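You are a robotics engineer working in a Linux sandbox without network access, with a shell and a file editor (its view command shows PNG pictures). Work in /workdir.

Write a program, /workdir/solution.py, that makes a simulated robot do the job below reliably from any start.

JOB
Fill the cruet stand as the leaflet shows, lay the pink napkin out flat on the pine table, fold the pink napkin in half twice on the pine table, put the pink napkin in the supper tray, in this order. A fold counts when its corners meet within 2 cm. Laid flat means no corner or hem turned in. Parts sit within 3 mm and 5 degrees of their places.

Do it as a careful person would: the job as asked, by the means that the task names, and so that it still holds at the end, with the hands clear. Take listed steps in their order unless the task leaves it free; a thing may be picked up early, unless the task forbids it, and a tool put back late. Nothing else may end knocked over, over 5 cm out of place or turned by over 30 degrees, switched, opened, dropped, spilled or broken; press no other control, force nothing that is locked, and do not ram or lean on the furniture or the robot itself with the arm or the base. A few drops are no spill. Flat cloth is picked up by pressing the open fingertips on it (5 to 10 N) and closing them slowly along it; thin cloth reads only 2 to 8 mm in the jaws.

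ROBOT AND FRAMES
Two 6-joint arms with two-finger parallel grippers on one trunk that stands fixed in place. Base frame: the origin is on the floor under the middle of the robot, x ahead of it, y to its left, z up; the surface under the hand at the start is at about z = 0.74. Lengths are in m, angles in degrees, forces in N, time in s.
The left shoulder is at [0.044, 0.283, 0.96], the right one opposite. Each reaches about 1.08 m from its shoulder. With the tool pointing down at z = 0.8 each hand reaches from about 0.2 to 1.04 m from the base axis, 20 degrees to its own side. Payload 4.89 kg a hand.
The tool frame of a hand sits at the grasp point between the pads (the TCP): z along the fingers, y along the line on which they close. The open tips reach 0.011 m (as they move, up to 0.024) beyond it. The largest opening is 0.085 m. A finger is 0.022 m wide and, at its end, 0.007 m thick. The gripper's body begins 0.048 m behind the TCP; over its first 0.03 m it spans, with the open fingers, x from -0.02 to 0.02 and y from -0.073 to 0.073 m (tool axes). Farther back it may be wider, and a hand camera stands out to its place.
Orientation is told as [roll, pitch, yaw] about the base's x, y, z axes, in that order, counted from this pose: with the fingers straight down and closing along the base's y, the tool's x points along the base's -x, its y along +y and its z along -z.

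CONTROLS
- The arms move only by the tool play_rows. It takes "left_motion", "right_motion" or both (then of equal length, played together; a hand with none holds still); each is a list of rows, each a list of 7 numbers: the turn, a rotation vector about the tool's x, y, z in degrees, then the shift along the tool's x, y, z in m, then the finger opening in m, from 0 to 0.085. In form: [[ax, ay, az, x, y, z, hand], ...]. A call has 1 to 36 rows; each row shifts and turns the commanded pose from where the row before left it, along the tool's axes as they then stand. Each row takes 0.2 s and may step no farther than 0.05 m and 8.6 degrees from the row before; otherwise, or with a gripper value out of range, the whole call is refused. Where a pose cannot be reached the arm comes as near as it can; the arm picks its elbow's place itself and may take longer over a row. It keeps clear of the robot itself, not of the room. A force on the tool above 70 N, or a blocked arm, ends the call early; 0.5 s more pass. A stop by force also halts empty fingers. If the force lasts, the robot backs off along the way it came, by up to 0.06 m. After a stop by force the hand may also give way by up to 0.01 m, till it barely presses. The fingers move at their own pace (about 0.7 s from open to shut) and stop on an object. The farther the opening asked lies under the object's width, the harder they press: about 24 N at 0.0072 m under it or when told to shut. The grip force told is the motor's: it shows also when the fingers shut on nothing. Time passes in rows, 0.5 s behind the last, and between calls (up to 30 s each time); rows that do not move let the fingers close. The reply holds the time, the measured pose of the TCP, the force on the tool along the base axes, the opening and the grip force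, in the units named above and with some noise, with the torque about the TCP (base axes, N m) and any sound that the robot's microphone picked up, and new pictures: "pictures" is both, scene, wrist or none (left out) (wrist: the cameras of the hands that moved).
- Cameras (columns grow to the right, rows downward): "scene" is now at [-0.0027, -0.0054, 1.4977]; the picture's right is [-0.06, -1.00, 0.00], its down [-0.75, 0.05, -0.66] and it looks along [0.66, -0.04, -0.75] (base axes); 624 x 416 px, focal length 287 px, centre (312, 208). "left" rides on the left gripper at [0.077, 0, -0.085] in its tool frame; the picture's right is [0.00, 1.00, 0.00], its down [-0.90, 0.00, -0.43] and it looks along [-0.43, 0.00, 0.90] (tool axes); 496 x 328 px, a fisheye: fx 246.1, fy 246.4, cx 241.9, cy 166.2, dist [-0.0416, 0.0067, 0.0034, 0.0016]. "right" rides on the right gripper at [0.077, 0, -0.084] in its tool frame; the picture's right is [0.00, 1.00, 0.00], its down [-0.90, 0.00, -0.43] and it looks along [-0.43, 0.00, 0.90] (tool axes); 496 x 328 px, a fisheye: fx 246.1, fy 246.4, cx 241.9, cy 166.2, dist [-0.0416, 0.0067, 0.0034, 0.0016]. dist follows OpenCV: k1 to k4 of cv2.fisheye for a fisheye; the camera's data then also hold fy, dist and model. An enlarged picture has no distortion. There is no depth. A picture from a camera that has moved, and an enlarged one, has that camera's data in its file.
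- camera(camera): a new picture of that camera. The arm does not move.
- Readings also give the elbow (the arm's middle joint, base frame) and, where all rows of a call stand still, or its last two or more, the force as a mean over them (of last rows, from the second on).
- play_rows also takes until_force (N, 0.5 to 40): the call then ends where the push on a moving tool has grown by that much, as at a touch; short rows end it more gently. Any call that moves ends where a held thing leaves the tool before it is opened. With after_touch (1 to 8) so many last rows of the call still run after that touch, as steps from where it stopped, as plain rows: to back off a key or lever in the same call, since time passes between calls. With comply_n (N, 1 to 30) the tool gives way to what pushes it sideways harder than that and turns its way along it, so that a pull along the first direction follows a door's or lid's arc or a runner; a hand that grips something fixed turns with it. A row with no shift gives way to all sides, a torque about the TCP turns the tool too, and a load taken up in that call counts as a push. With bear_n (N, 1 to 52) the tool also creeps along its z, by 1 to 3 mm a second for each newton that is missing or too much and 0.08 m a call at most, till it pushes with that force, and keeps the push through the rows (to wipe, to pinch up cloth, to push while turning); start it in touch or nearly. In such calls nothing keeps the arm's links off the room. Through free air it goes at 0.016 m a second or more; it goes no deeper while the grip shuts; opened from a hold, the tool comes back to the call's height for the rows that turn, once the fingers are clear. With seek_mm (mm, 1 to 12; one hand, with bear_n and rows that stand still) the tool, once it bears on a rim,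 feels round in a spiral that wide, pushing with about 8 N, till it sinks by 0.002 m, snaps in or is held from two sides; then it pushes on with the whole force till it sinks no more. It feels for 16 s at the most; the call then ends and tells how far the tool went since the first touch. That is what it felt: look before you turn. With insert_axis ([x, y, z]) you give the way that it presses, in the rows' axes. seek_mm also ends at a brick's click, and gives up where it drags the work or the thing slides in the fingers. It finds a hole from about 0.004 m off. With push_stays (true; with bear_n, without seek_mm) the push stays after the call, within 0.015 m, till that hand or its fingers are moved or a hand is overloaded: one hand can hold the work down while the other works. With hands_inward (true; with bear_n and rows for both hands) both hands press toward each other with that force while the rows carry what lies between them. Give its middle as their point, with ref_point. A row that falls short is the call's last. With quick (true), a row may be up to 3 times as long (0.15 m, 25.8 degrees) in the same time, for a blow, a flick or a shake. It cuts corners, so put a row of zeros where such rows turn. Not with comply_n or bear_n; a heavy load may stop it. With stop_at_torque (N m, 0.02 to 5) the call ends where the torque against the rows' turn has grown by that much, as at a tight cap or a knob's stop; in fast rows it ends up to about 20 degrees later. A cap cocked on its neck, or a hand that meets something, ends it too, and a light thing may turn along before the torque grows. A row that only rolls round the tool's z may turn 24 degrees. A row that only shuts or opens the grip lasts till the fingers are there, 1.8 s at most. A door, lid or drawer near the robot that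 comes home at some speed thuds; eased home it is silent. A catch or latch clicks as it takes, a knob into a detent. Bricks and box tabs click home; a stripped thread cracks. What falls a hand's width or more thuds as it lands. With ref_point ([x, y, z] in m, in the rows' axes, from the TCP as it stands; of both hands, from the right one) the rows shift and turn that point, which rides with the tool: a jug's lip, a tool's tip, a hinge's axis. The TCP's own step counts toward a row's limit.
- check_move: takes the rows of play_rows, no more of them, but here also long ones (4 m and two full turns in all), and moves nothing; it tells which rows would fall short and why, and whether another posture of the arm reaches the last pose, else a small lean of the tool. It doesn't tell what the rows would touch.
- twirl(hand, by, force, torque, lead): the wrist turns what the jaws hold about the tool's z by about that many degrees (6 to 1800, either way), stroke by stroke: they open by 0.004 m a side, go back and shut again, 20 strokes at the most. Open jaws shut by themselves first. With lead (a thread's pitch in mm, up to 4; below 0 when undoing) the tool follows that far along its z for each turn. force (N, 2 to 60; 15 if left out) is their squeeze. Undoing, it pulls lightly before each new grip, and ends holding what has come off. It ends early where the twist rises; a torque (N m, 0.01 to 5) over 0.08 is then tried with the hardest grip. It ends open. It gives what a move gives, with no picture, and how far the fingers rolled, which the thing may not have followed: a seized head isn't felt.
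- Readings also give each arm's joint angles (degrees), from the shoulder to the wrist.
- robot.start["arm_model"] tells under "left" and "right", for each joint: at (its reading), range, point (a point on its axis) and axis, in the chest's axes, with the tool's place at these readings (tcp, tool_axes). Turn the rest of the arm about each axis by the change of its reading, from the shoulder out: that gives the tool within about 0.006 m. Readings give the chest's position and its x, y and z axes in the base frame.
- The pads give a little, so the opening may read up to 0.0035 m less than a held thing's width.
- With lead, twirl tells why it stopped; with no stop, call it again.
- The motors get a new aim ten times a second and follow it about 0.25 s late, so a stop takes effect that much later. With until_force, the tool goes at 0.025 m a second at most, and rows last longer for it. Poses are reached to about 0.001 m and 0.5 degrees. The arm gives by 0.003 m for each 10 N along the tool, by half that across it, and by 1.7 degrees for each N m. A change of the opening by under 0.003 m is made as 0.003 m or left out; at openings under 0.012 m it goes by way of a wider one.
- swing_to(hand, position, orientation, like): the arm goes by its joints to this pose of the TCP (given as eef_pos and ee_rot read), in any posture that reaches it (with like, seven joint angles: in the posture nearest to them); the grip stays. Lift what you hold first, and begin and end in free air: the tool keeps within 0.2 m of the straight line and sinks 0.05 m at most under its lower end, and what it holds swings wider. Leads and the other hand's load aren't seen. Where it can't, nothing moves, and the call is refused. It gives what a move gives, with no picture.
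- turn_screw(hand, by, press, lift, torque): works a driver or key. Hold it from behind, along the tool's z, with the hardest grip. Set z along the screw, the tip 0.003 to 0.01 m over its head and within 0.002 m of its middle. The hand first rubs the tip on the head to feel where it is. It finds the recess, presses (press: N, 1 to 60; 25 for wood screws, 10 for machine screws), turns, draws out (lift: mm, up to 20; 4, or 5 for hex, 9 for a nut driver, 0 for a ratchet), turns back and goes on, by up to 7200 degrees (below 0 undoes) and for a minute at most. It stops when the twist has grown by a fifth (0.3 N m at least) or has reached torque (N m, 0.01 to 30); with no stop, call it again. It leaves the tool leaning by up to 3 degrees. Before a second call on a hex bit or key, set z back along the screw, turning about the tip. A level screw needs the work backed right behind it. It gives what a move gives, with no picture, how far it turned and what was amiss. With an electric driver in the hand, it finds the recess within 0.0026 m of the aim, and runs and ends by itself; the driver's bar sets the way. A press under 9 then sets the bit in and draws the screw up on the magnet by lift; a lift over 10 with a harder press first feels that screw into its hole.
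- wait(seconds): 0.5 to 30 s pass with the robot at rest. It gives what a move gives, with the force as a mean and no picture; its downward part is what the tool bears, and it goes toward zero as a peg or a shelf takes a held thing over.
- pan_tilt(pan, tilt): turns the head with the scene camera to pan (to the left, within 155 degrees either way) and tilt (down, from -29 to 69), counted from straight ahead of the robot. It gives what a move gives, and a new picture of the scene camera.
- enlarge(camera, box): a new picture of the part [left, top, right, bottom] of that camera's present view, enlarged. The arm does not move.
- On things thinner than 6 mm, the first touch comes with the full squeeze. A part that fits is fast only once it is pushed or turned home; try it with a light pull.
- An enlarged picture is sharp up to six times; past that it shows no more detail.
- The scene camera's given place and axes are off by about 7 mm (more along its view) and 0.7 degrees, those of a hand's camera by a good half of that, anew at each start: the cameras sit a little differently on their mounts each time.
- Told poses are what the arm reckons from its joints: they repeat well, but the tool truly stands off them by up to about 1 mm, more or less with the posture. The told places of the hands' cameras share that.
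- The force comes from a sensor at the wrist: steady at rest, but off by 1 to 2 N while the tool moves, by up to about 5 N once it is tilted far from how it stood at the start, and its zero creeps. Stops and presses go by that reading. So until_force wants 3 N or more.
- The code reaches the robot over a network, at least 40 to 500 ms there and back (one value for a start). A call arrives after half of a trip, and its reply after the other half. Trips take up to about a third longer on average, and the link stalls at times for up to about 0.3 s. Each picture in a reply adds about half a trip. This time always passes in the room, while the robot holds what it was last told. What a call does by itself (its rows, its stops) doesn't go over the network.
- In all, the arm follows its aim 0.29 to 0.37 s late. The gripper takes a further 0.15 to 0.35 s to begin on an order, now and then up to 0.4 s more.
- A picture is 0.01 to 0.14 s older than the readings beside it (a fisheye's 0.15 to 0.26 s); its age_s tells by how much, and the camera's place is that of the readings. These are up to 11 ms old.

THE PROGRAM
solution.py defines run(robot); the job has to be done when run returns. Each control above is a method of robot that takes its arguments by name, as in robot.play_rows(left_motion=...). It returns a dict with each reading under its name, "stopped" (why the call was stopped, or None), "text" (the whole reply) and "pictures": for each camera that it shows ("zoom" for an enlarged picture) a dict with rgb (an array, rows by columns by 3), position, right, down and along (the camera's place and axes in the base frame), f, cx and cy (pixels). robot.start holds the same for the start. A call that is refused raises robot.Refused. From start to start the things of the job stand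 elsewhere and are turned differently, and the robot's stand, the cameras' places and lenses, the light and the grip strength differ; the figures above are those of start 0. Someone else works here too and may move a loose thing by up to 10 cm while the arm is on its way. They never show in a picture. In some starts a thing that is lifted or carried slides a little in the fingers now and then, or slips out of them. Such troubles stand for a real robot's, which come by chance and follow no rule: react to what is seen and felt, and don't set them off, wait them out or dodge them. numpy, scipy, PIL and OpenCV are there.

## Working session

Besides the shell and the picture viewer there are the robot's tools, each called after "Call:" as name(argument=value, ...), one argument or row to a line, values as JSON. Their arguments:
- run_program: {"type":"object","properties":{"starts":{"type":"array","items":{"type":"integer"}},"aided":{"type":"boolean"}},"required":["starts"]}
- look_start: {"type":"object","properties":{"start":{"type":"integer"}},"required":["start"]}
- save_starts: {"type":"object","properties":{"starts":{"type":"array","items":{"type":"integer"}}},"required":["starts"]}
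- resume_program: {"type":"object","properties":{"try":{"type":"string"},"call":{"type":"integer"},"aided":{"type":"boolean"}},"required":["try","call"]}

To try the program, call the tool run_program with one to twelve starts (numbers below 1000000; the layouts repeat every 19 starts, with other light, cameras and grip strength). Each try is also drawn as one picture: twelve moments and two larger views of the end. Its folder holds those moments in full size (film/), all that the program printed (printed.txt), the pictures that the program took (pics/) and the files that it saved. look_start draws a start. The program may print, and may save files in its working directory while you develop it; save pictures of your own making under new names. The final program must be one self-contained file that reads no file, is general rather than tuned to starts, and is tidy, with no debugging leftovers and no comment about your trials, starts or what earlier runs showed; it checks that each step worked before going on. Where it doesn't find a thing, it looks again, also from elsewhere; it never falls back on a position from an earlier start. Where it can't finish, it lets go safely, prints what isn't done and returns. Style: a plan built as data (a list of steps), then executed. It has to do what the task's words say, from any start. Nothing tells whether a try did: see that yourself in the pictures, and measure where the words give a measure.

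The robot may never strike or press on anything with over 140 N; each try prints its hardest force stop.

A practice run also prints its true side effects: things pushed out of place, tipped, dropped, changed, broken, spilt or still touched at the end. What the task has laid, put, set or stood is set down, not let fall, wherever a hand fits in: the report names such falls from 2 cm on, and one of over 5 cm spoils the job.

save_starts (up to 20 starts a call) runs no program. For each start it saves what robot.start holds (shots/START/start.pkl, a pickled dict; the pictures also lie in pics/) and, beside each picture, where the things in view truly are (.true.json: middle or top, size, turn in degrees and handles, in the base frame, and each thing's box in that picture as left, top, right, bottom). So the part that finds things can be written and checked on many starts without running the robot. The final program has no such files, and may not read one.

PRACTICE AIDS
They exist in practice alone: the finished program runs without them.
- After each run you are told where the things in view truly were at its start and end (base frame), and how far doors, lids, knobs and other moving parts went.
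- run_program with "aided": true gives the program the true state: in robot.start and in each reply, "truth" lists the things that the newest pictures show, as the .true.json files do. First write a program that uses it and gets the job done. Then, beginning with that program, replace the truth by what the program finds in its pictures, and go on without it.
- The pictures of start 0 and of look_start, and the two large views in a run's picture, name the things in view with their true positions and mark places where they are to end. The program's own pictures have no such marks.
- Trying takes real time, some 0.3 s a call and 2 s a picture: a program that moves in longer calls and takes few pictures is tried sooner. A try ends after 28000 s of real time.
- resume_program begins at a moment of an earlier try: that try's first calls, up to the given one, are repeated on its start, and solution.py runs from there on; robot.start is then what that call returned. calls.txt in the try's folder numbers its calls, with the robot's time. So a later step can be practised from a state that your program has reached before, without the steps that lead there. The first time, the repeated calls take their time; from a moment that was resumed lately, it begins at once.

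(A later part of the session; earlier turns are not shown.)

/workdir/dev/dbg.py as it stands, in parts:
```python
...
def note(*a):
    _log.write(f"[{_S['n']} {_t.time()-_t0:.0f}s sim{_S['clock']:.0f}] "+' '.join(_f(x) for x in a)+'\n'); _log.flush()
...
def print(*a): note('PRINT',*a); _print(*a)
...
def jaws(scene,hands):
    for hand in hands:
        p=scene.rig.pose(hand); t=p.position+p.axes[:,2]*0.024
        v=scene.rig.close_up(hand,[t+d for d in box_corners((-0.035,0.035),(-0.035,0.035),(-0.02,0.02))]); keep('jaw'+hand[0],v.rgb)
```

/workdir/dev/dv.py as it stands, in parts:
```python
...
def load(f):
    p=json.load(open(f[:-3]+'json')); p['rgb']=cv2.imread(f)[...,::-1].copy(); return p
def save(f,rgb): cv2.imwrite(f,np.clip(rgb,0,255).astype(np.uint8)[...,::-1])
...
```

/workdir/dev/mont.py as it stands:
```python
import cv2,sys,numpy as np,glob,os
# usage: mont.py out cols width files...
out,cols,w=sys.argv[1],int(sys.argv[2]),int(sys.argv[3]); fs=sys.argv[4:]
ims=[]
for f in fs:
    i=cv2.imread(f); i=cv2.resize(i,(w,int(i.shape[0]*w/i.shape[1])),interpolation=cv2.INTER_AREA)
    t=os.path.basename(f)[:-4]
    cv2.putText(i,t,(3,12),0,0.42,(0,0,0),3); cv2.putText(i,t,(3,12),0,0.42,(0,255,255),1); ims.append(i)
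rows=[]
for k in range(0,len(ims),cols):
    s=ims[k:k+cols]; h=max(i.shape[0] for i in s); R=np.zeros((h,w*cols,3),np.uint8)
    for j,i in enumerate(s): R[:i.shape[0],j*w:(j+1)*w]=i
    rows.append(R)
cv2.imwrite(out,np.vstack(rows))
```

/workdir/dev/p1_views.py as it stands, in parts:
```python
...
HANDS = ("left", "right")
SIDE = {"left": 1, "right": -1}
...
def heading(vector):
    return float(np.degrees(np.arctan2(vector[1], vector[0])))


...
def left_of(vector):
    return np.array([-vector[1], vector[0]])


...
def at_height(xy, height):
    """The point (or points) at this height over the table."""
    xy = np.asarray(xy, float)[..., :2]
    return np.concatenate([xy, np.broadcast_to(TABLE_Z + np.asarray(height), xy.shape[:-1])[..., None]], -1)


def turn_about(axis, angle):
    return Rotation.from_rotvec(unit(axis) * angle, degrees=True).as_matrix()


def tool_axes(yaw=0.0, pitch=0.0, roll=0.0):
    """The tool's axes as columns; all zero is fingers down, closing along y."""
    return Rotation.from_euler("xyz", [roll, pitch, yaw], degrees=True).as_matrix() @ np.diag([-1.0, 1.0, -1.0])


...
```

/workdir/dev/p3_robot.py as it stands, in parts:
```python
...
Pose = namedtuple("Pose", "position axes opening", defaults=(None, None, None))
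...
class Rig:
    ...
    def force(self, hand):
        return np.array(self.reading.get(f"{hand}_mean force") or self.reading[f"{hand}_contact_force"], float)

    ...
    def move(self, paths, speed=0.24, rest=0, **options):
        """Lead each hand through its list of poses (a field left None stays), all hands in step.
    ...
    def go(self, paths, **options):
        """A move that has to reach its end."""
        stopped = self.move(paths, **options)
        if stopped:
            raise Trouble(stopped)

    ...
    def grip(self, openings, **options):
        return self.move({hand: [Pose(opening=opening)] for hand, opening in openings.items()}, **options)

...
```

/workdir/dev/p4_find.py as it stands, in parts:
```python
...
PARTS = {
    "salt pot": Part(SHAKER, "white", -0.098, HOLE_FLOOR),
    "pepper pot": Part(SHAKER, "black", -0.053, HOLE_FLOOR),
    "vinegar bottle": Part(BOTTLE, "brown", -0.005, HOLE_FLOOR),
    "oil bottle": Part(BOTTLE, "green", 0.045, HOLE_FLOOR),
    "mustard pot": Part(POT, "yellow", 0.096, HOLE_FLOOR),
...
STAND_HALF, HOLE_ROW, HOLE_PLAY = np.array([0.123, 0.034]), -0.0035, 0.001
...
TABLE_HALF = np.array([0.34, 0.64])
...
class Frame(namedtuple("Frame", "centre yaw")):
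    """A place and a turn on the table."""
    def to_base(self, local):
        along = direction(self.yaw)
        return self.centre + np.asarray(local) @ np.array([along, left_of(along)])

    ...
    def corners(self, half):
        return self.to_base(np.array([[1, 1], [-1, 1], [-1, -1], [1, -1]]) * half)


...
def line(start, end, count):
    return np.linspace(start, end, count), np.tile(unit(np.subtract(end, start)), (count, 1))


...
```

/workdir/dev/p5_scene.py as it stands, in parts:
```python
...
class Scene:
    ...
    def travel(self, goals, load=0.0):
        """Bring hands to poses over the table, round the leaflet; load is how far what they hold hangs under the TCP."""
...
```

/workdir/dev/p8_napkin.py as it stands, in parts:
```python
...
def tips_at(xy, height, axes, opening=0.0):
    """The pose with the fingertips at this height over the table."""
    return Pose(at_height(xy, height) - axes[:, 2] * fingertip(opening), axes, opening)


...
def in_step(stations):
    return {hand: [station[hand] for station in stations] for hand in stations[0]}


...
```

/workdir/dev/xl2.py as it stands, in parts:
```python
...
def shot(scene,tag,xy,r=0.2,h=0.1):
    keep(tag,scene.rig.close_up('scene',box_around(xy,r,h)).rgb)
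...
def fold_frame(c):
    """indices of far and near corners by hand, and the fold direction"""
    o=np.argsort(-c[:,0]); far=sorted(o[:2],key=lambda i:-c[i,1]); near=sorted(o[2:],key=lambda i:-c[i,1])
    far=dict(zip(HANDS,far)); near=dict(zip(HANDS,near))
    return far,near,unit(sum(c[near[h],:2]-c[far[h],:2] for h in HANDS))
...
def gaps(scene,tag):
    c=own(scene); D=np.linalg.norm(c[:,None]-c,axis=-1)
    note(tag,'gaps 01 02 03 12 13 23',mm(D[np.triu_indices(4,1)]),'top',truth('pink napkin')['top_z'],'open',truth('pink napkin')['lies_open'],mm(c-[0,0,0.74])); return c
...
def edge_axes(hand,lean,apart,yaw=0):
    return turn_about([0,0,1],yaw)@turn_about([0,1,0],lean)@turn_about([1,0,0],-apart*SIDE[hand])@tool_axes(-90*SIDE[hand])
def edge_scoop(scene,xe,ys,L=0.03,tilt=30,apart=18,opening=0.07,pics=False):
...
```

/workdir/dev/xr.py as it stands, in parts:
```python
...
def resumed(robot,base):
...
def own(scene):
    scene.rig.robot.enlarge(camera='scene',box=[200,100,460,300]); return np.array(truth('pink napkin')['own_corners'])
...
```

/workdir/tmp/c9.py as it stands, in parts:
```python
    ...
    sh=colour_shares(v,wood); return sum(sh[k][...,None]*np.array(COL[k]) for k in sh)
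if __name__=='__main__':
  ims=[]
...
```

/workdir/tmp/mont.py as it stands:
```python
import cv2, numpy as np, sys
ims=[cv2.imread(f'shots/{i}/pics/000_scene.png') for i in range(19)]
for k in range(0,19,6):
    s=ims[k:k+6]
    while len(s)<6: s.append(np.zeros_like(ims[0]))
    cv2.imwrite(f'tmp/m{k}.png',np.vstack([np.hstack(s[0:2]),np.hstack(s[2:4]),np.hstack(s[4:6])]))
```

```bash
cd /workdir; cat dev/p6_cruet.py dev/p9_plan.py dev/dbg.py dev/xr.py dev/x4.py dev/mk.sh dev/dv.py
```

```text
# ---------------------------------------------------------------- filling the stand

LOOK_HEIGHT, CARRY_HEIGHT = 0.155, 0.122
GRIP_PLAY, RELEASE_PLAY = 0.02, 0.008
Hold = namedtuple("Hold", "hand foot lean")


def grip_pose(shape, foot, yaw, pitch, play):
    axes = tool_axes(yaw, pitch)
    tips = foot + [0, 0, shape.tips + 0.011 * abs(np.sin(np.radians(pitch)))]
    return Pose(tips - axes[:, 2] * fingertip(shape.held), axes, shape.held + play)


def best_grip(hand, shape, foot, pitch, play, posts):
    """(merit, pose) of the way round to hold a part at this place that leaves the hand the most room."""
    options = [(-1.0, None)]
    for yaw in range(-120, 121, 10):
        pose = grip_pose(shape, foot, yaw, pitch, play)
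        raised = pose.position + [0, 0, CARRY_HEIGHT + 0.01]
        if reach_to_spare(hand, raised, pose.axes) > 0.004:
            room = room_left(hand_points(pose), posts)
            options.append((min(room, 0.008) + 0.1 * min(room, 0.025) - 1e-5 * abs(yaw) - 2e-4 * abs(pitch), pose))
    return max(options, key=lambda option: option[0])


def choose_grip(scene, name):
    """The hand, its lean and its pose for taking the part, such that it can also set it into the stand."""
    shape, posts = PARTS[name].shape, scene.posts(without=[name])
    options = []
    for hand, pitch in itertools.product(HANDS, (0, -15, -28)):
        take, pose = best_grip(hand, shape, at_height(scene.loose[name], 0.0), pitch, GRIP_PLAY, posts)
        put, _ = best_grip(hand, shape, scene.foot_in(scene.stand, name), pitch, RELEASE_PLAY, scene.posts([name, "mustard pot"]))
        options.append((min(take, put), hand, pitch, pose))
        if options[-1][0] > 0.004:
            break
    merit, hand, pitch, pose = max(options, key=lambda option: option[0])
    if merit < -0.02:
        raise Trouble(f"no hand can reach both the {name} and its place")
    return hand, pitch, pose


def hand_edges(scene, hand, points, solids=()):
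    """The edges in a close-up of these points from the hand's camera."""
    rig = scene.rig
    return Edges(rig.close_up(hand, points), [*finger_solids(rig.pose(hand)), *solids])


def take_part(scene, name):
    """Look at the part from close by, close the fingers on it and note how it sits in them."""
    rig, shape = scene.rig, PARTS[name].shape
    height = shape.profile[-1][1]
    hand, pitch, pose = choose_grip(scene, name)
    foot = at_height(scene.loose[name], 0.0)
    scene.travel({hand: pose._replace(position=at_height(pose.position, LOOK_HEIGHT), opening=0.07)})
    rig.wait(0.5)
    seen, support = fit_part(hand_edges(scene, hand, box_around(foot, 0.04, height)), shape, foot, 0.012)
    note("look", name, seen, support)
    if support < 0.65:
        raise Trouble(f"the {name} is not where it was")
    pose = pose._replace(position=pose.position + seen - foot)
    foot, scene.loose[name] = seen, seen[:2]
    above = pose.position + [0, 0, height - shape.tips + 0.008]
    rig.go({hand: [pose._replace(position=at_height(above, LOOK_HEIGHT))]})
    rig.go({hand: [Pose(np.maximum(above, at_height(above, 0.13)))]})
    if rig.move({hand: [pose]}, until_force=4):
        raise Trouble(f"the fingers met something on their way down to the {name}")
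    rig.grip({hand: 0.0})
    rig.go({hand: [Pose()]})
    note("grip", name, rig.width(hand), rig.squeeze(hand))
    if abs(rig.width(hand) - shape.held + 0.001) > 0.004:
        raise Trouble(f"the fingers did not close on the {name}")
    seen, support = fit_part(hand_edges(scene, hand, box_around(foot, 0.03, height)), shape, foot, 0.003)
    pose = rig.pose(hand)
    note("held", name, seen, support, pose.axes.T @ (seen - pose.position))
    foot = seen if support > 0.5 else foot
    del scene.loose[name]
    return Hold(hand, pose.axes.T @ (foot - pose.position), pose.axes.T), pitch


def held_part(rig, hold):
    """The held part's foot and axes in the base frame."""
    pose = rig.pose(hold.hand)
    return pose.position + pose.axes @ hold.foot, pose.axes @ hold.lean


def review_hold(scene, name, hold):
    """See whether the part has slid or swung between the fingers."""
    rig, shape = scene.rig, PARTS[name].shape
    pose = rig.pose(hold.hand)
    foot, lean = held_part(rig, hold)
    edges = hand_edges(scene, hold.hand, np.vstack(part_solids(shape, foot, lean) + [foot - [0, 0, 0.02]]))
    pivot = foot + lean[:, 2] * (shape.tips + 0.01)

    def moved(values):
        swing = turn_about(pose.axes[:, 1], values[2])
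        return pivot + swing @ (foot - pivot) + pose.axes[:, [0, 2]] @ values[:2], swing @ lean

    def outline(values):
        new_foot, new_lean = moved(values)
        return part_outline(shape, new_foot, edges.view, new_lean)

    values, support = edges.fit(outline, np.zeros(3), np.array([0.002, 0.003, 4.0]))
    note("review", name, values * [1000, 1000, 1], support)
    return hold


def sight_hole(scene, name, hold):
    """Where the held part's foot is to go, as the hand's camera sees it now."""
    rig = scene.rig
    solids = part_solids(PARTS[name].shape, *held_part(rig, hold))
    if PARTS[name].shape is LID:
        pot = scene.foot_in(scene.stand, "mustard pot")
        edges = hand_edges(scene, hold.hand, box_around(pot, 0.035, 0.05), solids)
        seen, support = fit_part(edges, POT, pot, 0.004, STAND_TOP)
        goal = at_height(seen, PARTS[name].seat)
    else:
        near = scene.stand.to_base([np.clip(PARTS[name].hole, -0.04, 0.04), 0.0])
        region = at_height(Frame(near, scene.stand.yaw).corners((0.095, 0.045)), STAND_TOP)
        edges = hand_edges(scene, hold.hand, region, solids + scene.contents(scene.stand))
        stand, support = fit_stand(edges, scene.stand, 0.005)
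        scene.stand = stand if support > 0.5 else scene.stand
        goal = scene.foot_in(scene.stand, name)
    note("hole", name, goal, scene.stand.yaw, support)
    return goal if support > 0.5 else None


def set_part(scene, name, hold, pitch):
    """Carry the held part over its place and lower it until it stands there."""
    rig, part, hand = scene.rig, PARTS[name], hold.hand
    rim = STAND_TOP if part.shape is not LID else part.seat + 0.006
    _, pose = best_grip(hand, part.shape, scene.foot_in(scene.stand, name), pitch, RELEASE_PLAY, scene.posts(["mustard pot"] if part.shape is LID else []))

    def holding(foot):
        return Pose(foot - pose.axes @ hold.foot, pose.axes)

    rig.go({hand: [Pose(rig.aim[hand].position + [0, 0, CARRY_HEIGHT])]}, speed=0.15)
    scene.travel({hand: holding(at_height(hole_of(scene.stand, name), CARRY_HEIGHT))}, load=hold.foot[2])
    rig.wait(0.5)
    hold = review_hold(scene, name, hold)
    goal = sight_hole(scene, name, hold)
    if goal is None:
        raise Trouble("the stand is not where it was")
    rig.go({hand: [holding(at_height(goal, CARRY_HEIGHT)), holding(at_height(goal, rim + 0.03))]}, speed=0.12)
    rig.settle([hand])
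    hold = review_hold(scene, name, hold)
    again = sight_hole(scene, name, hold)
    goal = goal if again is None else again
    rig.go({hand: [holding(at_height(goal, rim + 0.005))]}, speed=0.06)
    rig.settle([hand])
    stopped = rig.move({hand: [holding(goal - [0, 0, 0.005])]}, speed=0.01, until_force=4)
    note("down", name, stopped, held_part(rig, hold)[0] - goal, rig.force(hand))
    rig.grip({hand: part.shape.held + RELEASE_PLAY})
    rig.go({hand: [Pose()]})
    rig.go({hand: [Pose(at_height(rig.aim[hand].position, LOOK_HEIGHT + 0.01))]}, speed=0.12)
    rig.go({hand: [Pose(opening=0.07)]}, rest=2)
    edges = hand_edges(scene, hand, box_around(goal, 0.035, part.seat + part.shape.profile[-1][1]))
    seen, support = fit_part(edges, part.shape, goal, 0.005, STAND_TOP - part.seat)
    note("seated", name, seen - goal, support)
    scene.seated.append(name)


def seat_part(scene, name):
    if name not in scene.loose or not scene.stand:
        raise Trouble(f"the {name} or the stand is not in sight")
    hold, pitch = take_part(scene, name)
    set_part(scene, name, hold, pitch)


# ---------------------------------------------------------------- the plan

Step = namedtuple("Step", "words action arguments", defaults=((),))

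PLAN = [
    Step("look over the table", survey),
    *(Step(f"set the {name} in its place", seat_part, (name,)) for name in PARTS),
]


def run(robot):
    scene = Scene(Rig(robot))
    for step in PLAN:
        for attempt in range(3):
            try:
                step.action(scene, *step.arguments)
                break
            except Trouble as trouble:
                print(f"{step.words}: {trouble}")
                scene.rig.grip({hand: 0.06 for hand in HANDS})
                scene.look_over()
    scene.park()


# ======== dev only
import time as _t, json as _j, pickle as _p, traceback as _tb
_log=open('log.txt','w'); _t0=_t.time(); _S={'clock':0,'n':0,'truth':{}}
np.set_printoptions(precision=4,suppress=True,linewidth=200)
def _f(x): return f'{x:.4g}' if isinstance(x,float) else str(x)
def note(*a):
    _log.write(f"[{_S['n']} {_t.time()-_t0:.0f}s sim{_S['clock']:.0f}] "+' '.join(_f(x) for x in a)+'\n'); _log.flush()
_print=print
def print(*a): note('PRINT',*a); _print(*a)
def keep(name,rgb): cv2.imwrite(f"k{_S['n']:03d}_{name}.jpg",np.clip(rgb,0,255).astype(np.uint8)[...,::-1])
def truth(name): return _S['truth'].get(name)
def _take(r):
    t=r.get('truth')
    if t:
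        for x in (t['things'] if isinstance(t,dict) else t): _S['truth'].setdefault(x['name'],{}).update(x)
class _Spy:
    def __init__(s,r): s._r=r; s.start=r.start; s.Refused=r.Refused; s._c=open('moves.txt','w'); _take(r.start); _j.dump(r.start.get('truth'),open('truth.json','w'))
    def __getattr__(s,k):
        def call(**kw):
            r=getattr(s._r,k)(**kw); _S['n']+=1; _S['clock']=r.get('clock',_S['clock']); _take(r)
            hs=[h for h in HANDS if h+'_motion' in kw or k=='wait'] if k!='check_move' else []
            s._c.write(f"{_S['n']} t{_S['clock']} {k} "+' '.join(f'{a}={len(b) if a.endswith("motion") else b}' for a,b in kw.items())+' '+' '.join(f"{h[0].upper()} {r[h+'_eef_pos']} {r[h+'_ee_rot']} F{r[h+'_contact_force']} w{r[h+'_gripper_width']} g{r[h+'_grip_force']}" for h in hs)+f" {r.get('stopped') or ''}\n"); s._c.flush()
            if k=='play_rows' and 'last_text' not in _S: _S['last_text']=1; s._c.write(r['text']+'\n'+str(list(r))+'\n')
            if r.get('stopped') or 'sound' in r.get('text','').lower(): note('  stop',r.get('stopped'),[l for l in r['text'].split('\n') if 'sound' in l.lower()])
            return r
        return call
_run=run
_init=Scene.__init__
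def _init2(s,rig): _init(s,rig); _S['scene']=s
Scene.__init__=_init2
def run(robot):
    try: _run(_Spy(robot))
    except Exception: note('CRASH',_tb.format_exc()); _print('CRASH')
    s=_S['scene']; _p.dump(dict(errors=s.rig.errors,table=tuple(s.table),wood=s.wood),open('state.pkl','wb')); note('END')
import os as _os
START=int(_os.getcwd().split('start')[-1]) if 'start' in _os.getcwd() else -1
note('cwd',_os.getcwd())
def show_cloth(view,c):
    n=truth('pink napkin') or {}
    im=np.ascontiguousarray(view.from_above(c.grid,0.002)[0]); px=lambda p:tuple(np.round(c.grid.pixels(p)).astype(int))
    for p in c.outline[::6]: cv2.circle(im,px(p),0,(0,0,255),-1)
    for k in c.corners: cv2.line(im,px(k.tip),px(k.tip+0.012*k.inward),(0,120,0),1)
    for p in n.get('own_corners',[]): cv2.circle(im,px(np.array(p)),4,(255,0,0),1)
    im=np.ascontiguousarray(im[::-1,::-1]); H,W=im.shape[:2]
    for k in c.corners: x,y=px(k.tip-0.018*k.inward); cv2.putText(im,f'{k.merit:.2f}',(W-x-15,H-y+4),0,0.45,(0,0,0),1,cv2.LINE_AA)
    keep('cloth',im); note('CLOTH area',c.area/0.09,'open',n.get('lies_open'),'top',n.get('top_z'),n.get('own_corners'))
def snapshot(scene,xy,h,hands=False):
    scene.rig.close_up('scene',box_around(xy,0.2,h))
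    if hands:
        for hand in HANDS: scene.rig.picture(hand)
def jaws(scene,hands):
    for hand in hands:
        p=scene.rig.pose(hand); t=p.position+p.axes[:,2]*0.024
        v=scene.rig.close_up(hand,[t+d for d in box_corners((-0.035,0.035),(-0.035,0.035),(-0.02,0.02))]); keep('jaw'+hand[0],v.rgb)
RUN=int(_os.getcwd().split('/')[-1].split('_')[0])
def resumed(robot,base):
    rig=Rig.__new__(Rig); rig.robot=robot; rig.reading=robot.start
    st=_p.load(open(f'/workdir/runs/{base}/state.pkl','rb')); rig.errors=st['errors']
    robot.start=dict(_p.load(open('/workdir/shots/%d/start.pkl'%(START%19),'rb')))
    rig.wait(0.5); robot.start.update({k:v for k,v in rig.reading.items() if k!='pictures'})
    robot.start['pictures']={c:robot.camera(camera=c)['pictures'][c] for c in ('scene','left','right')}
    rig.aim={h:rig.pose(h) for h in HANDS}; rig.lens=dict(robot.start['pictures'])
    scene=Scene(rig); scene.table=Frame(*st['table']); scene.wood=st['wood']
    c=scene.table.corners(TABLE_HALF); scene.grid=Grid(c.min(0),c.max(0),0.004)
    return scene
def own(scene):
    scene.rig.robot.enlarge(camera='scene',box=[200,100,460,300]); return np.array(truth('pink napkin')['own_corners'])
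def scoop(scene,hand,edge,inward,opening,beyond,tilt,bias,force=7,steps=5,flip=None):
    """edge: point on the hem; bias 1 = inner finger stays, 0 symmetric, -1 outer stays"""
    rig=scene.rig
    yaw=min(wrap(heading(inward)+np.array([90,-90])),key=abs)
    axes=turn_about([*left_of(inward),0],-tilt)@tool_axes(yaw)
    mid=edge+inward*(opening/2*np.cos(np.radians(tilt))-beyond)
    pose=tips_at(mid,0.012+(opening/2+0.007)*abs(np.sin(np.radians(tilt))),axes,opening)
    rig.go({hand:[pose._replace(position=pose.position+[0,0,0.1]),pose]},speed=0.2)
    rig.move({hand:[Pose()]*4},bear_n=force)
    p0=rig.pose(hand).position; t0=_S['clock']; y=axes[:,1]*np.sign(axes[:2,1]@inward)
    os_=list(np.linspace(opening,0,steps+1)[1:])
    rig.move({hand:[Pose(p0+y*(bias*(opening-o)/2+0.0003*(i+1)),None,o) for i,o in enumerate(os_)]},rest=3,bear_n=force)
    note('scoop',dict(opening=opening,beyond=beyond,tilt=tilt,bias=bias),'z',p0[2],rig.pose(hand).position[2],'w',rig.width(hand),'g',rig.squeeze(hand),'t',_S['clock']-t0)
    return axes
rng=np.random.default_rng(START)
def do_pinch(scene,spec,force=7,steps=4,near=False):
    """spec: hand -> dict(xy, inward, opening, tilt, bias, turn)"""
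    rig=scene.rig; poses={}; ys={}
    for h,s in spec.items():
        flat=pinch_pose(scene,h,s['xy'],s['inward'],s['opening'],s.get('turn',0))
        axes=turn_about([*left_of(s['inward']),0],-s['tilt'])@flat.axes
        poses[h]=tips_at(s['xy'],0.007,axes,s['opening']); ys[h]=axes[:,1]*np.sign(axes[:2,1]@s['inward']); s['axes']=flat.axes
    if near: rig.go({h:[p._replace(position=p.position+[0,0,0.03]),p] for h,p in poses.items()},speed=0.15)
    else:
        scene.travel({h:p._replace(position=p.position+[0,0,0.06]) for h,p in poses.items()}); rig.go({h:[p] for h,p in poses.items()},speed=0.12)
    t0=_S['clock']
    rig.move({h:[Pose()]*4 for h in poses},bear_n=force)
    for h,s in spec.items(): s['m']=float(np.array(rig.reading[h+'_moment'])[:2]@left_of(s['inward'])); s['f']=float(rig.force(h)[2]); s['z']=rig.pose(h).position[2]-fingertip(s['opening'])
    p0={h:rig.aim[h].position for h in poses}
    rig.move({h:[Pose()]+[Pose(p0[h]+p.axes[:,0]*0.0002*(i+1)+ys[h]*spec[h]['bias']*(p.opening-o)/2,None,o) for i,o in enumerate(np.linspace(p.opening,0.007,steps+1)[1:])] for h,p in poses.items()},rest=1,bear_n=force)
    rig.grip({h:0.0 for h in poses})
    for _ in range(2):
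        if not rig.move({h:[Pose(at_height(rig.aim[h].position,0.045))] for h in poses},speed=0.06): break
    for h,s in spec.items(): s['w']=rig.width(h); s['g']=rig.squeeze(h); s['t']=_S['clock']-t0
    return [h for h in poses if rig.width(h)>=0.0012]
def grab(scene,idx,outwards,opening,margin,inwards=None,**_):
    held={}
    for k in range(4):
        c=own(scene); spec={}
        for h,i in idx.items():
            if h in held: continue
            inw=unit((c.mean(0)-c[i])[:2]) if inwards is None else inwards[h]; o=opening+0.006*k
            spec[h]=dict(xy=c[i,:2]+(margin+0.002*k+o/2)*inw,inward=inw,opening=o,tilt=2,bias=0.5,turn=wrap(heading(outwards[h])-heading(-inw)))
        for h in do_pinch(scene,spec): held[h]=Pinch(spec[h]['axes'],-spec[h]['inward'])
        note('  grab',k,[(s['w'],round(s['m'],2)) for s in spec.values()])
        if len(held)==len(idx): return held
        scene.rig.grip({h:0.04 for h in idx if h not in held})
    raise Trouble('no pinch')
def lay(scene,held,bed,way,h=0.02,mode='air',span0=0.24,**_):
    rig=scene.rig
    axes={hand:turned(held[hand],diagonal(bed,way,hand)) for hand in HANDS}
    tips={hand:tips_of(rig,hand) for hand in HANDS}
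    span=min(distance(*tips.values()),span0)
    start,end=-way*(NAPKIN/2+0.035),way*(NAPKIN/2-0.02)
    lean=20 if way<0 else 0
    rig.go(in_step([pair_at(bed,axes,span,0,0.2),pair_at(bed,axes,span,0,HANG_HEIGHT)]),speed=0.2)
    stopped=rig.move(in_step([pair_at(bed,axes,0.30,0,HANG_HEIGHT)]),speed=0.01,until_force=3)
    span=distance(*(tips_of(rig,hand) for hand in HANDS)); note('  taut',span,bool(stopped)); span-=0.006
    rig.go(in_step([pair_at(bed,axes,span,0,HANG_HEIGHT),pair_at(bed,axes,span,start,HANG_HEIGHT,lean)]),speed=0.15,rest=3)
    rig.go(in_step([pair_at(bed,axes,span,start+way*0.005,0.29,lean),pair_at(bed,axes,span,end-way*0.04,0.03),pair_at(bed,axes,span,end,h)]),speed=0.14)
    if mode=='spread':
        rig.go({hand:[Pose(rig.aim[hand].position-[0,0,h-0.003]-np.append(diagonal(bed,way,hand),0)*0.008)] for hand in HANDS},speed=0.05)
        p={hand:rig.aim[hand].position for hand in HANDS}
        rig.move({hand:[Pose()]*3+[Pose(p[hand]+np.append(diagonal(bed,way,hand),0)*o*0.7,None,o) for o in (0.008,0.016,0.024,0.032)] for hand in HANDS},rest=2,bear_n=4)
    else: rig.grip({hand:0.05 for hand in HANDS})
    rig.go({hand:[Pose(rig.aim[hand].position+[0,0,0.06])] for hand in HANDS},speed=0.1)
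def report(scene,tag):
    clear_view(scene,scene.bed); c=own(scene); n=truth('pink napkin')
    note('RES',tag,'open',n['lies_open'],'top',n['top_z'],'sides',np.linalg.norm(c-np.roll(c,1,0),axis=1).round(3),'z',c[:,2]); look_at_napkin(scene,scene.bed.centre,0.2); return c
def _run(robot):
    scene=Scene(Rig(robot)); rig=scene.rig; survey(scene)
    bed,_=choose_bed(scene); scene.bed=bed
    cloth=look_at_napkin(scene,scene.cloth.mean(0),0.18); c=own(scene)
    first=min(cloth.corners,key=lambda k:distance(k.tip,c[3,:2]))
    outwards={hand:diagonal(bed,-1,hand) for hand in HANDS}
    held=grab(scene,{'left':3},outwards,0.03,0.004,{'left':first.inward})
    goal=c[2,:2]+0.235*unit(unit(c[3,:2]-c[2,:2])+[0.3,1.0])
    rig.go({'left':[tips_at(goal,0.03,turned(held['left'],outwards['left']))]},speed=0.1)
    cloth=look_at_napkin(scene,cloth.centre,0.2); c=own(scene); second=min(cloth.corners,key=lambda k:distance(k.tip,c[2,:2]))
    held.update(grab(scene,{'right':2},outwards,0.036,0.006,{'right':second.inward}))
    lay(scene,held,bed,-1,span0=0.22); c=report(scene,'heap')
    def pair(c,way): return {h:int(np.argmin(np.linalg.norm(c[:,:2]-bed.to_base([0.17*way,0.17*SIDE[h]]),axis=1))) for h in HANDS}
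    def good(c): return np.linalg.norm(c-np.roll(c,1,0),axis=1).min()>0.275 and min(distance(c[0],c[2]),distance(c[1],c[3]))>0.40
    way=1; out=open('trials.jsonl','w')
    while _t.time()-_t0<1500:
        if not good(c):
            way=max((1,-1),key=lambda w:distance(*c[list(pair(c,w).values())]))
            held=grab(scene,pair(c,way),{h:diagonal(bed,way,h) for h in HANDS},0.026,0.004)
            lay(scene,held,bed,way,span0=0.25); c=report(scene,'pass'); continue
        way=-way
        for k in range(5):
            idx=pair(c,way); spec={}; force=float(rng.choice([5,8,12])); steps=int(rng.choice([2,4,8]))
            for h,i in idx.items():
                inw=unit((c.mean(0)-c[i])[:2]); o=float(rng.choice([0.02,0.025,0.03])); m=float(rng.choice([0.002,0.005,0.008]))
                spec[h]=dict(xy=c[i,:2]+(m+o/2)*inw,inward=inw,opening=o,margin=m,tilt=float(rng.choice([0,1.5,3])),bias=float(rng.choice([-0.5,0,1])),force=force,steps=steps,z0=c[i,2],hand=h,way=way,k=k)
            do_pinch(scene,spec,force,steps,near=k>0)
            c1=own(scene)
            rig.move({h:[Pose(at_height(c[idx[h],:2]+(0.018*spec[h]['inward']),0.045))] for h in HANDS},speed=0.06)
            rig.grip({h:0.045 for h in HANDS}); rig.move({h:[Pose(rig.aim[h].position+[0,0,0.02])] for h in HANDS},rest=1)
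            c2=own(scene)
            for h,i in idx.items():
                s=spec[h]; s['lift']=c1[i,2]-0.74; s['moved']=float((c1[i,:2]-c[i,:2])@s['inward']); s['diag0']=distance(c[i],c[(i+2)%4]); s['diag1']=distance(c2[i],c2[(i+2)%4]); s['z2']=c2[i,2]
                out.write(_j.dumps({a:b for a,b in s.items() if a not in('xy','inward','axes')})+'\n'); out.flush()
            c=c2
            if not good(c): break
        rig.go({h:[Pose(at_height(rig.aim[h].position,0.1))] for h in HANDS})
#!/bin/sh
cd /workdir; cat dev/p[0-9]_*.py dev/dbg.py "$@" > solution.py; python3 -c "import ast;ast.parse(open('/workdir/solution.py').read())"
import sys,glob,json,time,os,pickle
for f in sorted(glob.glob('/workdir/dev/p[0-9]_*.py')): exec(compile(open(f).read(),f,'exec'))
np.set_printoptions(precision=4,suppress=True,linewidth=160)
def load(f):
    p=json.load(open(f[:-3]+'json')); p['rgb']=cv2.imread(f)[...,::-1].copy(); return p
def save(f,rgb): cv2.imwrite(f,np.clip(rgb,0,255).astype(np.uint8)[...,::-1])
def things(f):
    t=json.load(open(f)); t=t['things'] if isinstance(t,dict) else t
    d={}
    for x in t: d.setdefault(x['name'],{}).update(x)
    return d
def note(*a): print(*a)
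def keep(name,rgb): save(f'/workdir/tmp/{name}.png',rgb)
def draw_cloth(view,c,extra=()):
    im=np.ascontiguousarray(view.from_above(c.grid,0.002)[0]); px=lambda p:tuple(np.round(c.grid.pixels(p)).astype(int))
    for p in c.outline[::4]: cv2.circle(im,px(p),0,(0,0,255),-1)
    for k in c.corners: cv2.line(im,px(k.tip),px(k.tip+0.02*k.inward),(0,120,0),1)
    for p in extra: cv2.circle(im,px(np.array(p)),3,(255,0,0),1)
    im=np.ascontiguousarray(im[::-1,::-1]); H,W=im.shape[:2]
    for k in c.corners: x,y=px(k.tip-0.012*k.inward); cv2.putText(im,f'{k.merit:.2f}',(W-x-15,H-y+4),0,0.45,(0,0,0),1,cv2.LINE_AA)
    return im
```

View /workdir/start0/pics/000_scene.png

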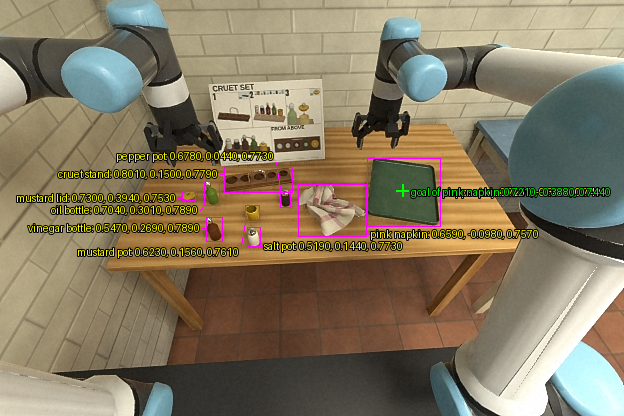

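```bash
cd /workdir; ls shots | head -30; ls shots/0 shots/0/pics; python3 - <<'E'
import json,glob
t=json.load(open(glob.glob('shots/0/pics/*scene*.true.json')[0])); 
for x in (t['things'] if isinstance(t,dict) else t): print({k:v for k,v in x.items() if k!='box'})
E
nproc; free -g
```

```text
0
1
10
11
12
13
14
15
16
17
18
2
3
4
5
6
7
8
9
shots/0:
pics
start.pkl

shots/0/pics:
000_left.json
000_left.png
000_left.true.json
000_right.json
000_right.png
000_right.true.json
000_scene.json
000_scene.png
000_scene.true.json
{'name': 'cruet stand', 'centre': [0.801, 0.15, 0.779], 'size': [0.25, 0.072, 0.078], 'yaw': 98.0, 'tilt': 0, 'foot_top_z': [0.74, 0.818]}
{'name': 'salt pot', 'centre': [0.519, 0.144, 0.773], 'size': [0.032, 0.032, 0.067], 'yaw': 45.0, 'tilt': 0, 'foot_top_z': [0.74, 0.807]}
{'name': 'pepper pot', 'centre': [0.678, 0.044, 0.773], 'size': [0.032, 0.032, 0.067], 'yaw': 111.0, 'tilt': 0, 'foot_top_z': [0.74, 0.807]}
{'name': 'vinegar bottle', 'centre': [0.547, 0.269, 0.789], 'size': [0.036, 0.036, 0.098], 'yaw': -36.0, 'tilt': 0, 'foot_top_z': [0.74, 0.838]}
{'name': 'oil bottle', 'centre': [0.704, 0.301, 0.789], 'size': [0.036, 0.036, 0.098], 'yaw': 66.0, 'tilt': 0, 'foot_top_z': [0.74, 0.838]}
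{'name': 'mustard pot', 'centre': [0.623, 0.156, 0.761], 'size': [0.04, 0.04, 0.042], 'yaw': -88.0, 'tilt': 0, 'foot_top_z': [0.74, 0.782]}
{'name': 'mustard lid', 'centre': [0.73, 0.394, 0.753], 'size': [0.042, 0.042, 0.026], 'yaw': -131.0, 'tilt': 0, 'foot_top_z': [0.74, 0.766]}
{'name': 'pink napkin', 'centre': [0.659, -0.098, 0.757], 'corners': [[0.529, -0.084, 0.741], [0.615, -0.23, 0.741], [0.736, -0.123, 0.77], [0.7, -0.003, 0.744]], 'top_z': 0.797, 'own_corners': [[0.669, 0.0, 0.741], [0.736, -0.101, 0.741], [0.603, -0.222, 0.741], [0.529, -0.084, 0.741]], 'lies_open': 0.27}
{'name': 'pine table', 'top': [0.8, -0.07, 0.74], 'size': [1.28, 0.68], 'yaw': -90.0}
{'name': 'supper tray', 'top': [0.721, -0.388, 0.744], 'size': [0.234, 0.294], 'yaw': -106.0}
{'name': 'supper tray', 'centre': [0.721, -0.388, 0.749], 'size': [0.24, 0.3, 0.018], 'yaw': -106.0, 'tilt': 0, 'foot_top_z': [0.74, 0.758]}
2
               total        used        free      shared  buff/cache   available
Mem:               3           0           3           0           0           3
Swap:              0           0           0
```

```bash
cd /workdir; mkdir -p tmp; cat > dev/lay.py <<'E'
exec(open('/workdir/dev/dv.py').read())
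def layout(i):
    d={}
    t=json.load(open(f'/workdir/shots/{i}/pics/000_scene.true.json')); t=t['things'] if isinstance(t,dict) else t
    for x in t: d.setdefault(x['name'],{}).update(x)
    return d
if __name__=='__main__':
    ims=[]
    for i in range(19):
        d=layout(i); S=330; im=np.full((260,400,3),255,np.uint8)
        px=lambda p:(int(200-p[1]*S),int(255-(p[0]-0.32)*S))
        def poly(c,col,t=1): cv2.polylines(im,[np.array([px(p) for p in c],np.int32)],True,col,t,cv2.LINE_AA)
        T=d['pine table']; poly(Frame(np.array(T['top'][:2]),0).corners(TABLE_HALF),(150,100,0))
        xe=T['top'][0]-0.34
        if 'cruet stand' in d: s=d['cruet stand']; poly(Frame(np.array(s['centre'][:2]),s['yaw']).corners(STAND_HALF),(90,40,0),2)
        if 'supper tray' in d: s=d['supper tray']; poly(Frame(np.array(s['centre'][:2]),s['yaw']).corners(np.array(s['size'][:2])/2),(0,100,0),2)
        n=d.get('pink napkin')
        if n:
            poly(n['corners'],(255,0,150))
        for k in PARTS:
            if k in d: cv2.circle(im,px(d[k]['centre']),5,(150,150,150),1)
        cv2.line(im,px((0.33,0)),px((0.36,0)),(0,0,0))
        poly(Frame(np.array([xe+0.16,0.0]),0).corners((0.15,0.15)),(0,0,255))
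        cv2.putText(im,f'{i} xe={xe:.2f}',(5,15),0,0.5,(0,0,0),1,cv2.LINE_AA); ims.append(im)
    ims.append(ims[0]*0+255)
    save('/workdir/tmp/lay.png',np.vstack([np.hstack(ims[r*4:r*4+4]) for r in range(5)]))
E
python3 dev/lay.py
```

```text
Traceback (most recent call last):
  File "/workdir/dev/lay.py", line 16, in <module>
    if 'supper tray' in d: s=d['supper tray']; poly(Frame(np.array(s['centre'][:2]),s['yaw']).corners(np.array(s['size'][:2])/2),(0,100,0),2)
                                                                   ~^^^^^^^^^^
KeyError: 'centre'
```

View /workdir/tmp/lay.png

```text
The path /workdir/tmp/lay.png does not exist. Please provide a valid path.
```

```bash
cd /workdir; sed -i "s/poly(Frame(np.array(s\['centre'\]\[:2\]),s\['yaw'\]).corners(np.array(s\['size'\]\[:2\])\/2),(0,100,0),2)/poly(Frame(np.array(s.get('centre',s.get('top'))[:2]),s['yaw']).corners(np.array(s['size'][:2])\/2),(0,100,0),2)/" dev/lay.py; python3 dev/lay.py
```

```text
(no output)
```

View /workdir/tmp/lay.png

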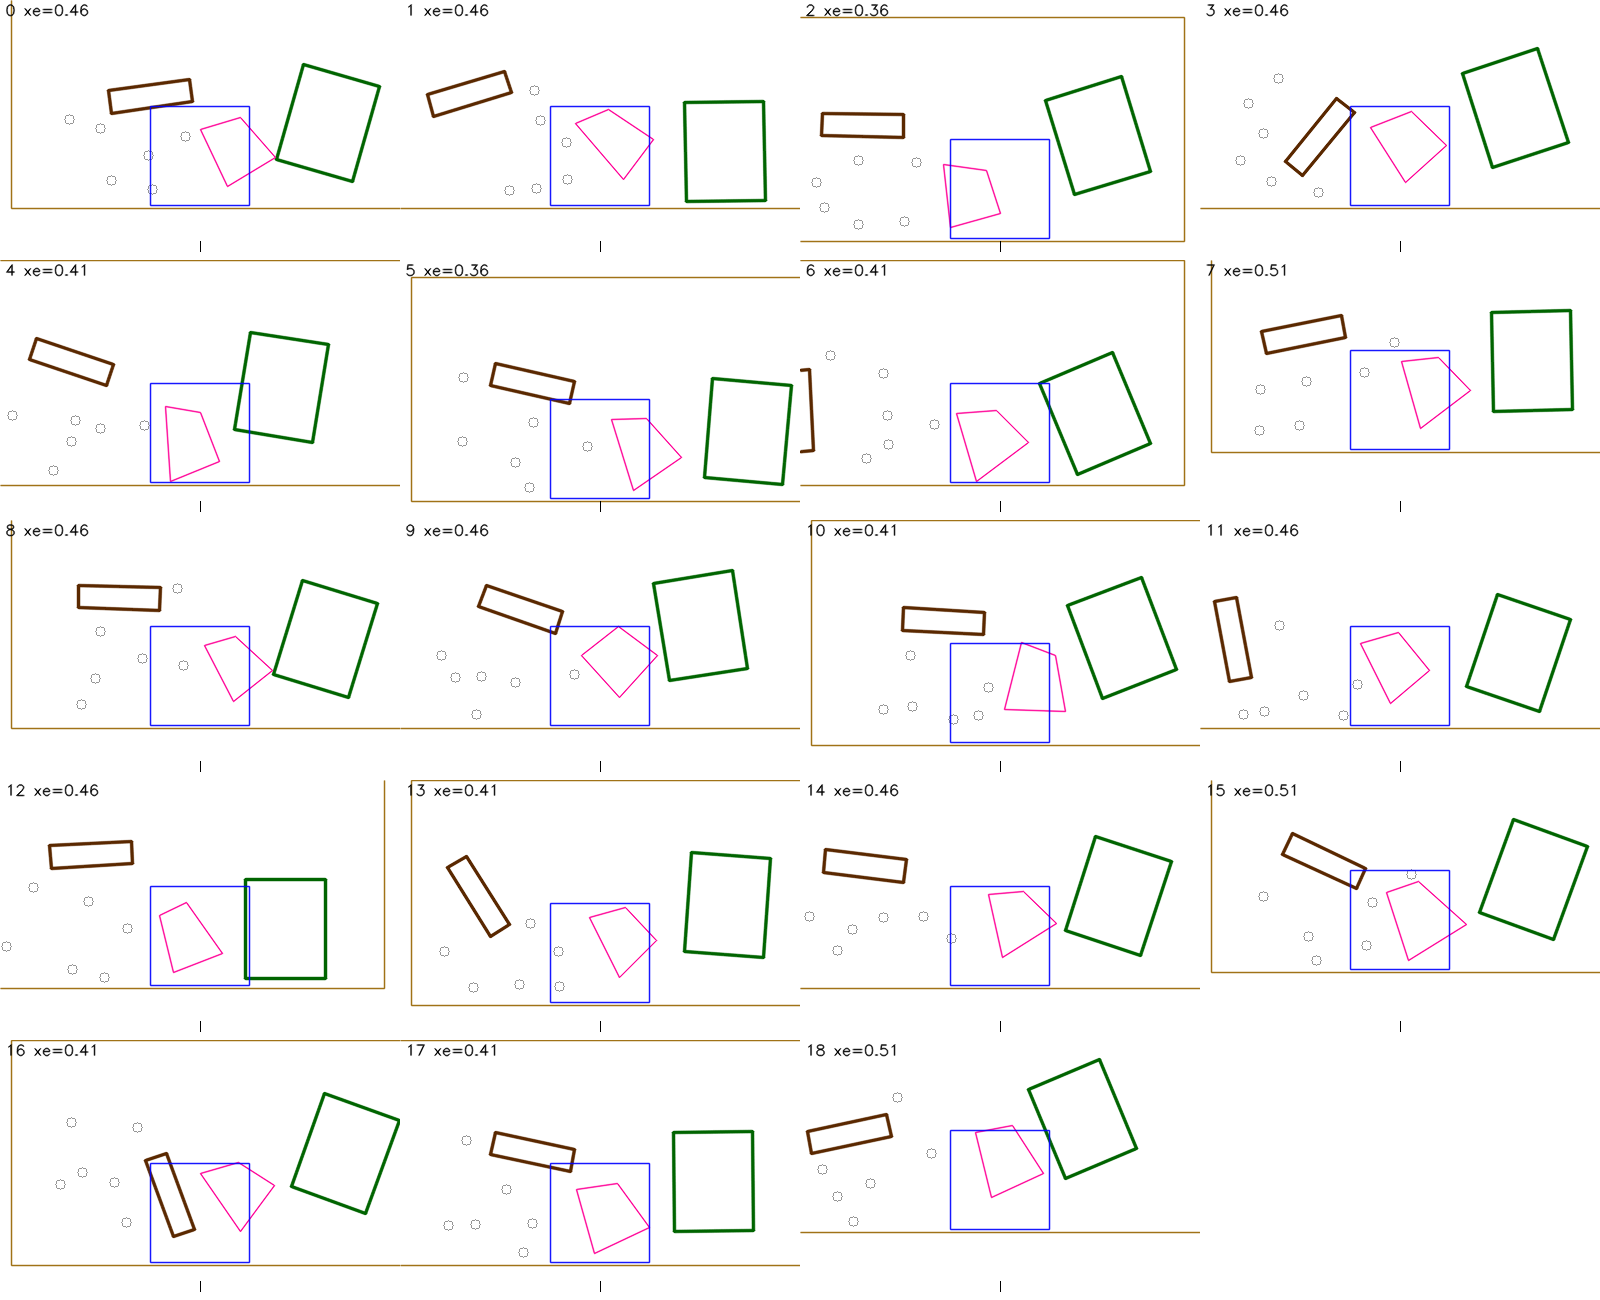

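```bash
cd /workdir; cat > dev/x8.py <<'E'
def slide(scene,starts,paths,force=8,yaws=None,speed=0.06):
    """starts: hand->xy; paths: list of hand->(xy,turn)"""
    rig=scene.rig
    A={h:tool_axes(-90*SIDE[h] if yaws is None else yaws[h]) for h in starts}
    P={h:tips_at(xy,0.012,A[h],0.0) for h,xy in starts.items()}
    scene.travel({h:p._replace(position=p.position+[0,0,0.06]) for h,p in P.items()}); rig.go({h:[p] for h,p in P.items()},speed=0.12)
    rig.move({h:[Pose()]*6 for h in P},bear_n=force); z={h:rig.aim[h].position[2] for h in P}
    st=rig.move({h:[Pose(np.append(s[h][0],z[h]),turn_about([0,0,1],s[h][1])@A[h]) for s in paths] for h in P},speed=speed,bear_n=force,rest=1); note('  slid',st,[rig.force(h) for h in P])
    rig.go({h:[Pose(rig.aim[h].position+[0,0,0.05])] for h in P})
def _run(robot):
    scene=resumed(robot,'015_start21'); rig=scene.rig; xe=0.36
    c=gaps(scene,'flat'); far,near,back=fold_frame(c); F=Frame(np.mean([c[near[h],:2] for h in HANDS],0),heading(left_of(c[near['right'],:2]-c[near['left'],:2])))
    G=Frame(np.array([xe-0.028,F.centre[1]]),0)
    loc={h:np.array([0.04,0.115*SIDE[h]]) for h in HANDS}
    slide(scene,{h:F.to_base(loc[h]) for h in HANDS},[{h:(G.to_base(loc[h]),-F.yaw) for h in HANDS}])
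    c=gaps(scene,'slid')
    ys={h:c[near[h],1]-SIDE[h]*0.018 for h in HANDS}
    edge_scoop(scene,xe-0.002,ys,0.026,30,0,pics=True)
    c1=own(scene); st=[]; short=0.012
    for part,z,a in ((0.2,0.07,-15),(0.5,0.12,9),(0.78,0.075,30),(1.0,0.015,30)):
        row={}
        for h,y in ys.items():
            s=np.array([xe,y]); e=c[far[h],:2]+[-(xe-c[near[h],0]-0.006)-short,-SIDE[h]*0.018]
            row[h]=tips_at(s+part*(e-s),z,edge_axes(h,a,0))
        st.append(row)
    rig.go(in_step(st),speed=0.1,rest=1); gaps(scene,'end'); jaws(scene,HANDS)
    rig.grip({h:0.025 for h in HANDS})
    rig.go({h:[Pose(rig.aim[h].position-0.05*rig.aim[h].axes[:,2])] for h in HANDS},speed=0.08)
    rig.go({h:[Pose(at_height([xe+0.15,F.centre[1]+0.33*SIDE[h]],0.16),tool_axes(-90*SIDE[h]))] for h in HANDS})
    c=gaps(scene,'FOLD1'); shot(scene,'fold',[xe+0.18,F.centre[1]],0.17,0.02)
    e=c[:,:2].mean(0); S=Frame(e-[0.07,0],0); loc={h:np.array([0.0,0.11*SIDE[h]]) for h in HANDS}
    end=np.array([xe+0.122,F.centre[1]])
    paths=[{h:(Frame(S.centre+(end-S.centre)*k,-90*k).to_base(loc[h]),-90*k) for h in HANDS} for k in np.linspace(0,1,10)[1:]]
    slide(scene,{h:S.to_base(loc[h]) for h in HANDS},paths,yaws={h:90 for h in HANDS})
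    rig.go({h:[Pose(rig.aim[h].position+[0,0,0.06])] for h in HANDS})
    rig.go({h:[Pose(at_height([xe+0.1,F.centre[1]+0.3*SIDE[h]],0.16),tool_axes(0))] for h in HANDS})
    gaps(scene,'TURNED'); shot(scene,'turn',end,0.17,0.02)
E
sh dev/mk.sh dev/xr.py dev/xl2.py dev/x8.py
```

```text
(no output)
```

Call:
resume_program(
  try="015_start21",
  call=120,
  aided=true,
)

```text
start 21: the program ran to its end; ended at 289 s after 42 calls; force stops 0; side effects: none; picture: runs/037_start21/film.png
truly, at the start (base frame, m): cruet stand middle [0.713, 0.416, 0.779], turned 89.0 degrees; salt pot middle [0.601, 0.253, 0.773], turned -48.0 degrees; pepper pot middle [0.54, 0.557, 0.773], turned -32.0 degrees; vinegar bottle middle [0.464, 0.532, 0.789], turned -45.0 degrees; oil bottle middle [0.41, 0.429, 0.789], turned -55.0 degrees; mustard pot middle [0.421, 0.288, 0.761], turned 2.0 degrees; mustard lid middle [0.604, 0.429, 0.753], turned -136.0 degrees; pink napkin middle [0.521, 0.106, 0.76], its own corners [[0.56, 0.167, 0.741], [0.575, 0.041, 0.743], [0.431, 0.024, 0.741], [0.403, 0.149, 0.741]], 25% lying open; pine table top [0.7, 0.08, 0.74], turned -90.0 degrees; supper tray top [0.682, -0.296, 0.744], turned -73.0 degrees
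truly, at the end (base frame, m): cruet stand middle [0.713, 0.416, 0.779], turned 89.0 degrees; salt pot middle [0.601, 0.253, 0.773], turned -48.0 degrees; pepper pot middle [0.54, 0.557, 0.773], turned -32.0 degrees; vinegar bottle middle [0.464, 0.532, 0.789], turned -45.0 degrees; oil bottle middle [0.41, 0.429, 0.789], turned -55.0 degrees; mustard pot middle [0.42, 0.289, 0.761], turned 2.0 degrees; mustard lid middle [0.604, 0.429, 0.753], turned -136.0 degrees; pink napkin middle [0.485, -0.017, 0.742], its own corners [[0.638, -0.095, 0.741], [0.332, -0.091, 0.73], [0.333, -0.09, 0.742], [0.638, -0.077, 0.753]], 51% lying open; pine table top [0.7, 0.08, 0.74], turned -90.0 degrees; supper tray top [0.682, -0.296, 0.744], turned -73.0 degrees; supper tray middle [0.682, -0.296, 0.749], turned -73.0 degrees
```

```bash
cd /workdir; cut -c1-260 runs/037_start21/log.txt; ls runs/037_start21/k*; python3 dev/mont.py tmp/m.png 3 420 runs/037_start21/k*
```

```text
[0 0s sim0] cwd /workdir/runs/037_start21
[5 6s sim231] flat gaps 01 02 03 12 13 23 [302, 437, 302, 307, 420, 302] top 0.749 open 0.99 [[727, 216, 1], [804, -76, 1], [510, -163, 6], [438, 130, 1]]
[9 38s sim243]   slid None [array([ 2.4, -0.3,  9.2]), array([ 2.9, -0.3,  8.3])]
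[11 43s sim244] slid gaps 01 02 03 12 13 23 [302, 434, 300, 303, 419, 302] top 0.749 open 0.96 [[635, 148, 1], [639, -154, 1], [336, -167, -10], [336, 135, -11]]
[21 75s sim255]   scooped [(0.0017, array([ 0.5, -1.2,  3.6])), (0.0017, array([1.8, 0.1, 0.3]))] [[634, 148, 1], [635, -156, 1], [341, -162, 23], [342, 135, 25]]
[26 102s sim261] end gaps 01 02 03 12 13 23 [304, 300, 40, 33, 305, 297] top 0.772 open 0.49 [[642, 148, 1], [633, -156, 1], [619, -150, 30], [616, 147, 32]]
[32 118s sim267] FOLD1 gaps 01 02 03 12 13 23 [304, 299, 22, 11, 306, 301] top 0.756 open 0.5 [[645, 147, 1], [637, -157, 2], [634, -152, 11], [627, 149, 13]]
[37 164s sim284]   slid None [array([0.6, 0.6, 6.6]), array([ 2.3, -2.3,  7.1])]
[41 174s sim288] TURNED gaps 01 02 03 12 13 23 [306, 305, 22, 12, 307, 305] top 0.756 open 0.51 [[638, -95, 1], [332, -91, -10], [333, -90, 2], [638, -77, 13]]
[42 175s sim288] END
runs/037_start21/k014_jawl.jpg
runs/037_start21/k015_jawr.jpg
runs/037_start21/k017_jawl.jpg
runs/037_start21/k018_jawr.jpg
runs/037_start21/k022_jawl.jpg
runs/037_start21/k023_jawr.jpg
runs/037_start21/k027_jawl.jpg
runs/037_start21/k028_jawr.jpg
runs/037_start21/k033_fold.jpg
runs/037_start21/k042_turn.jpg
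```

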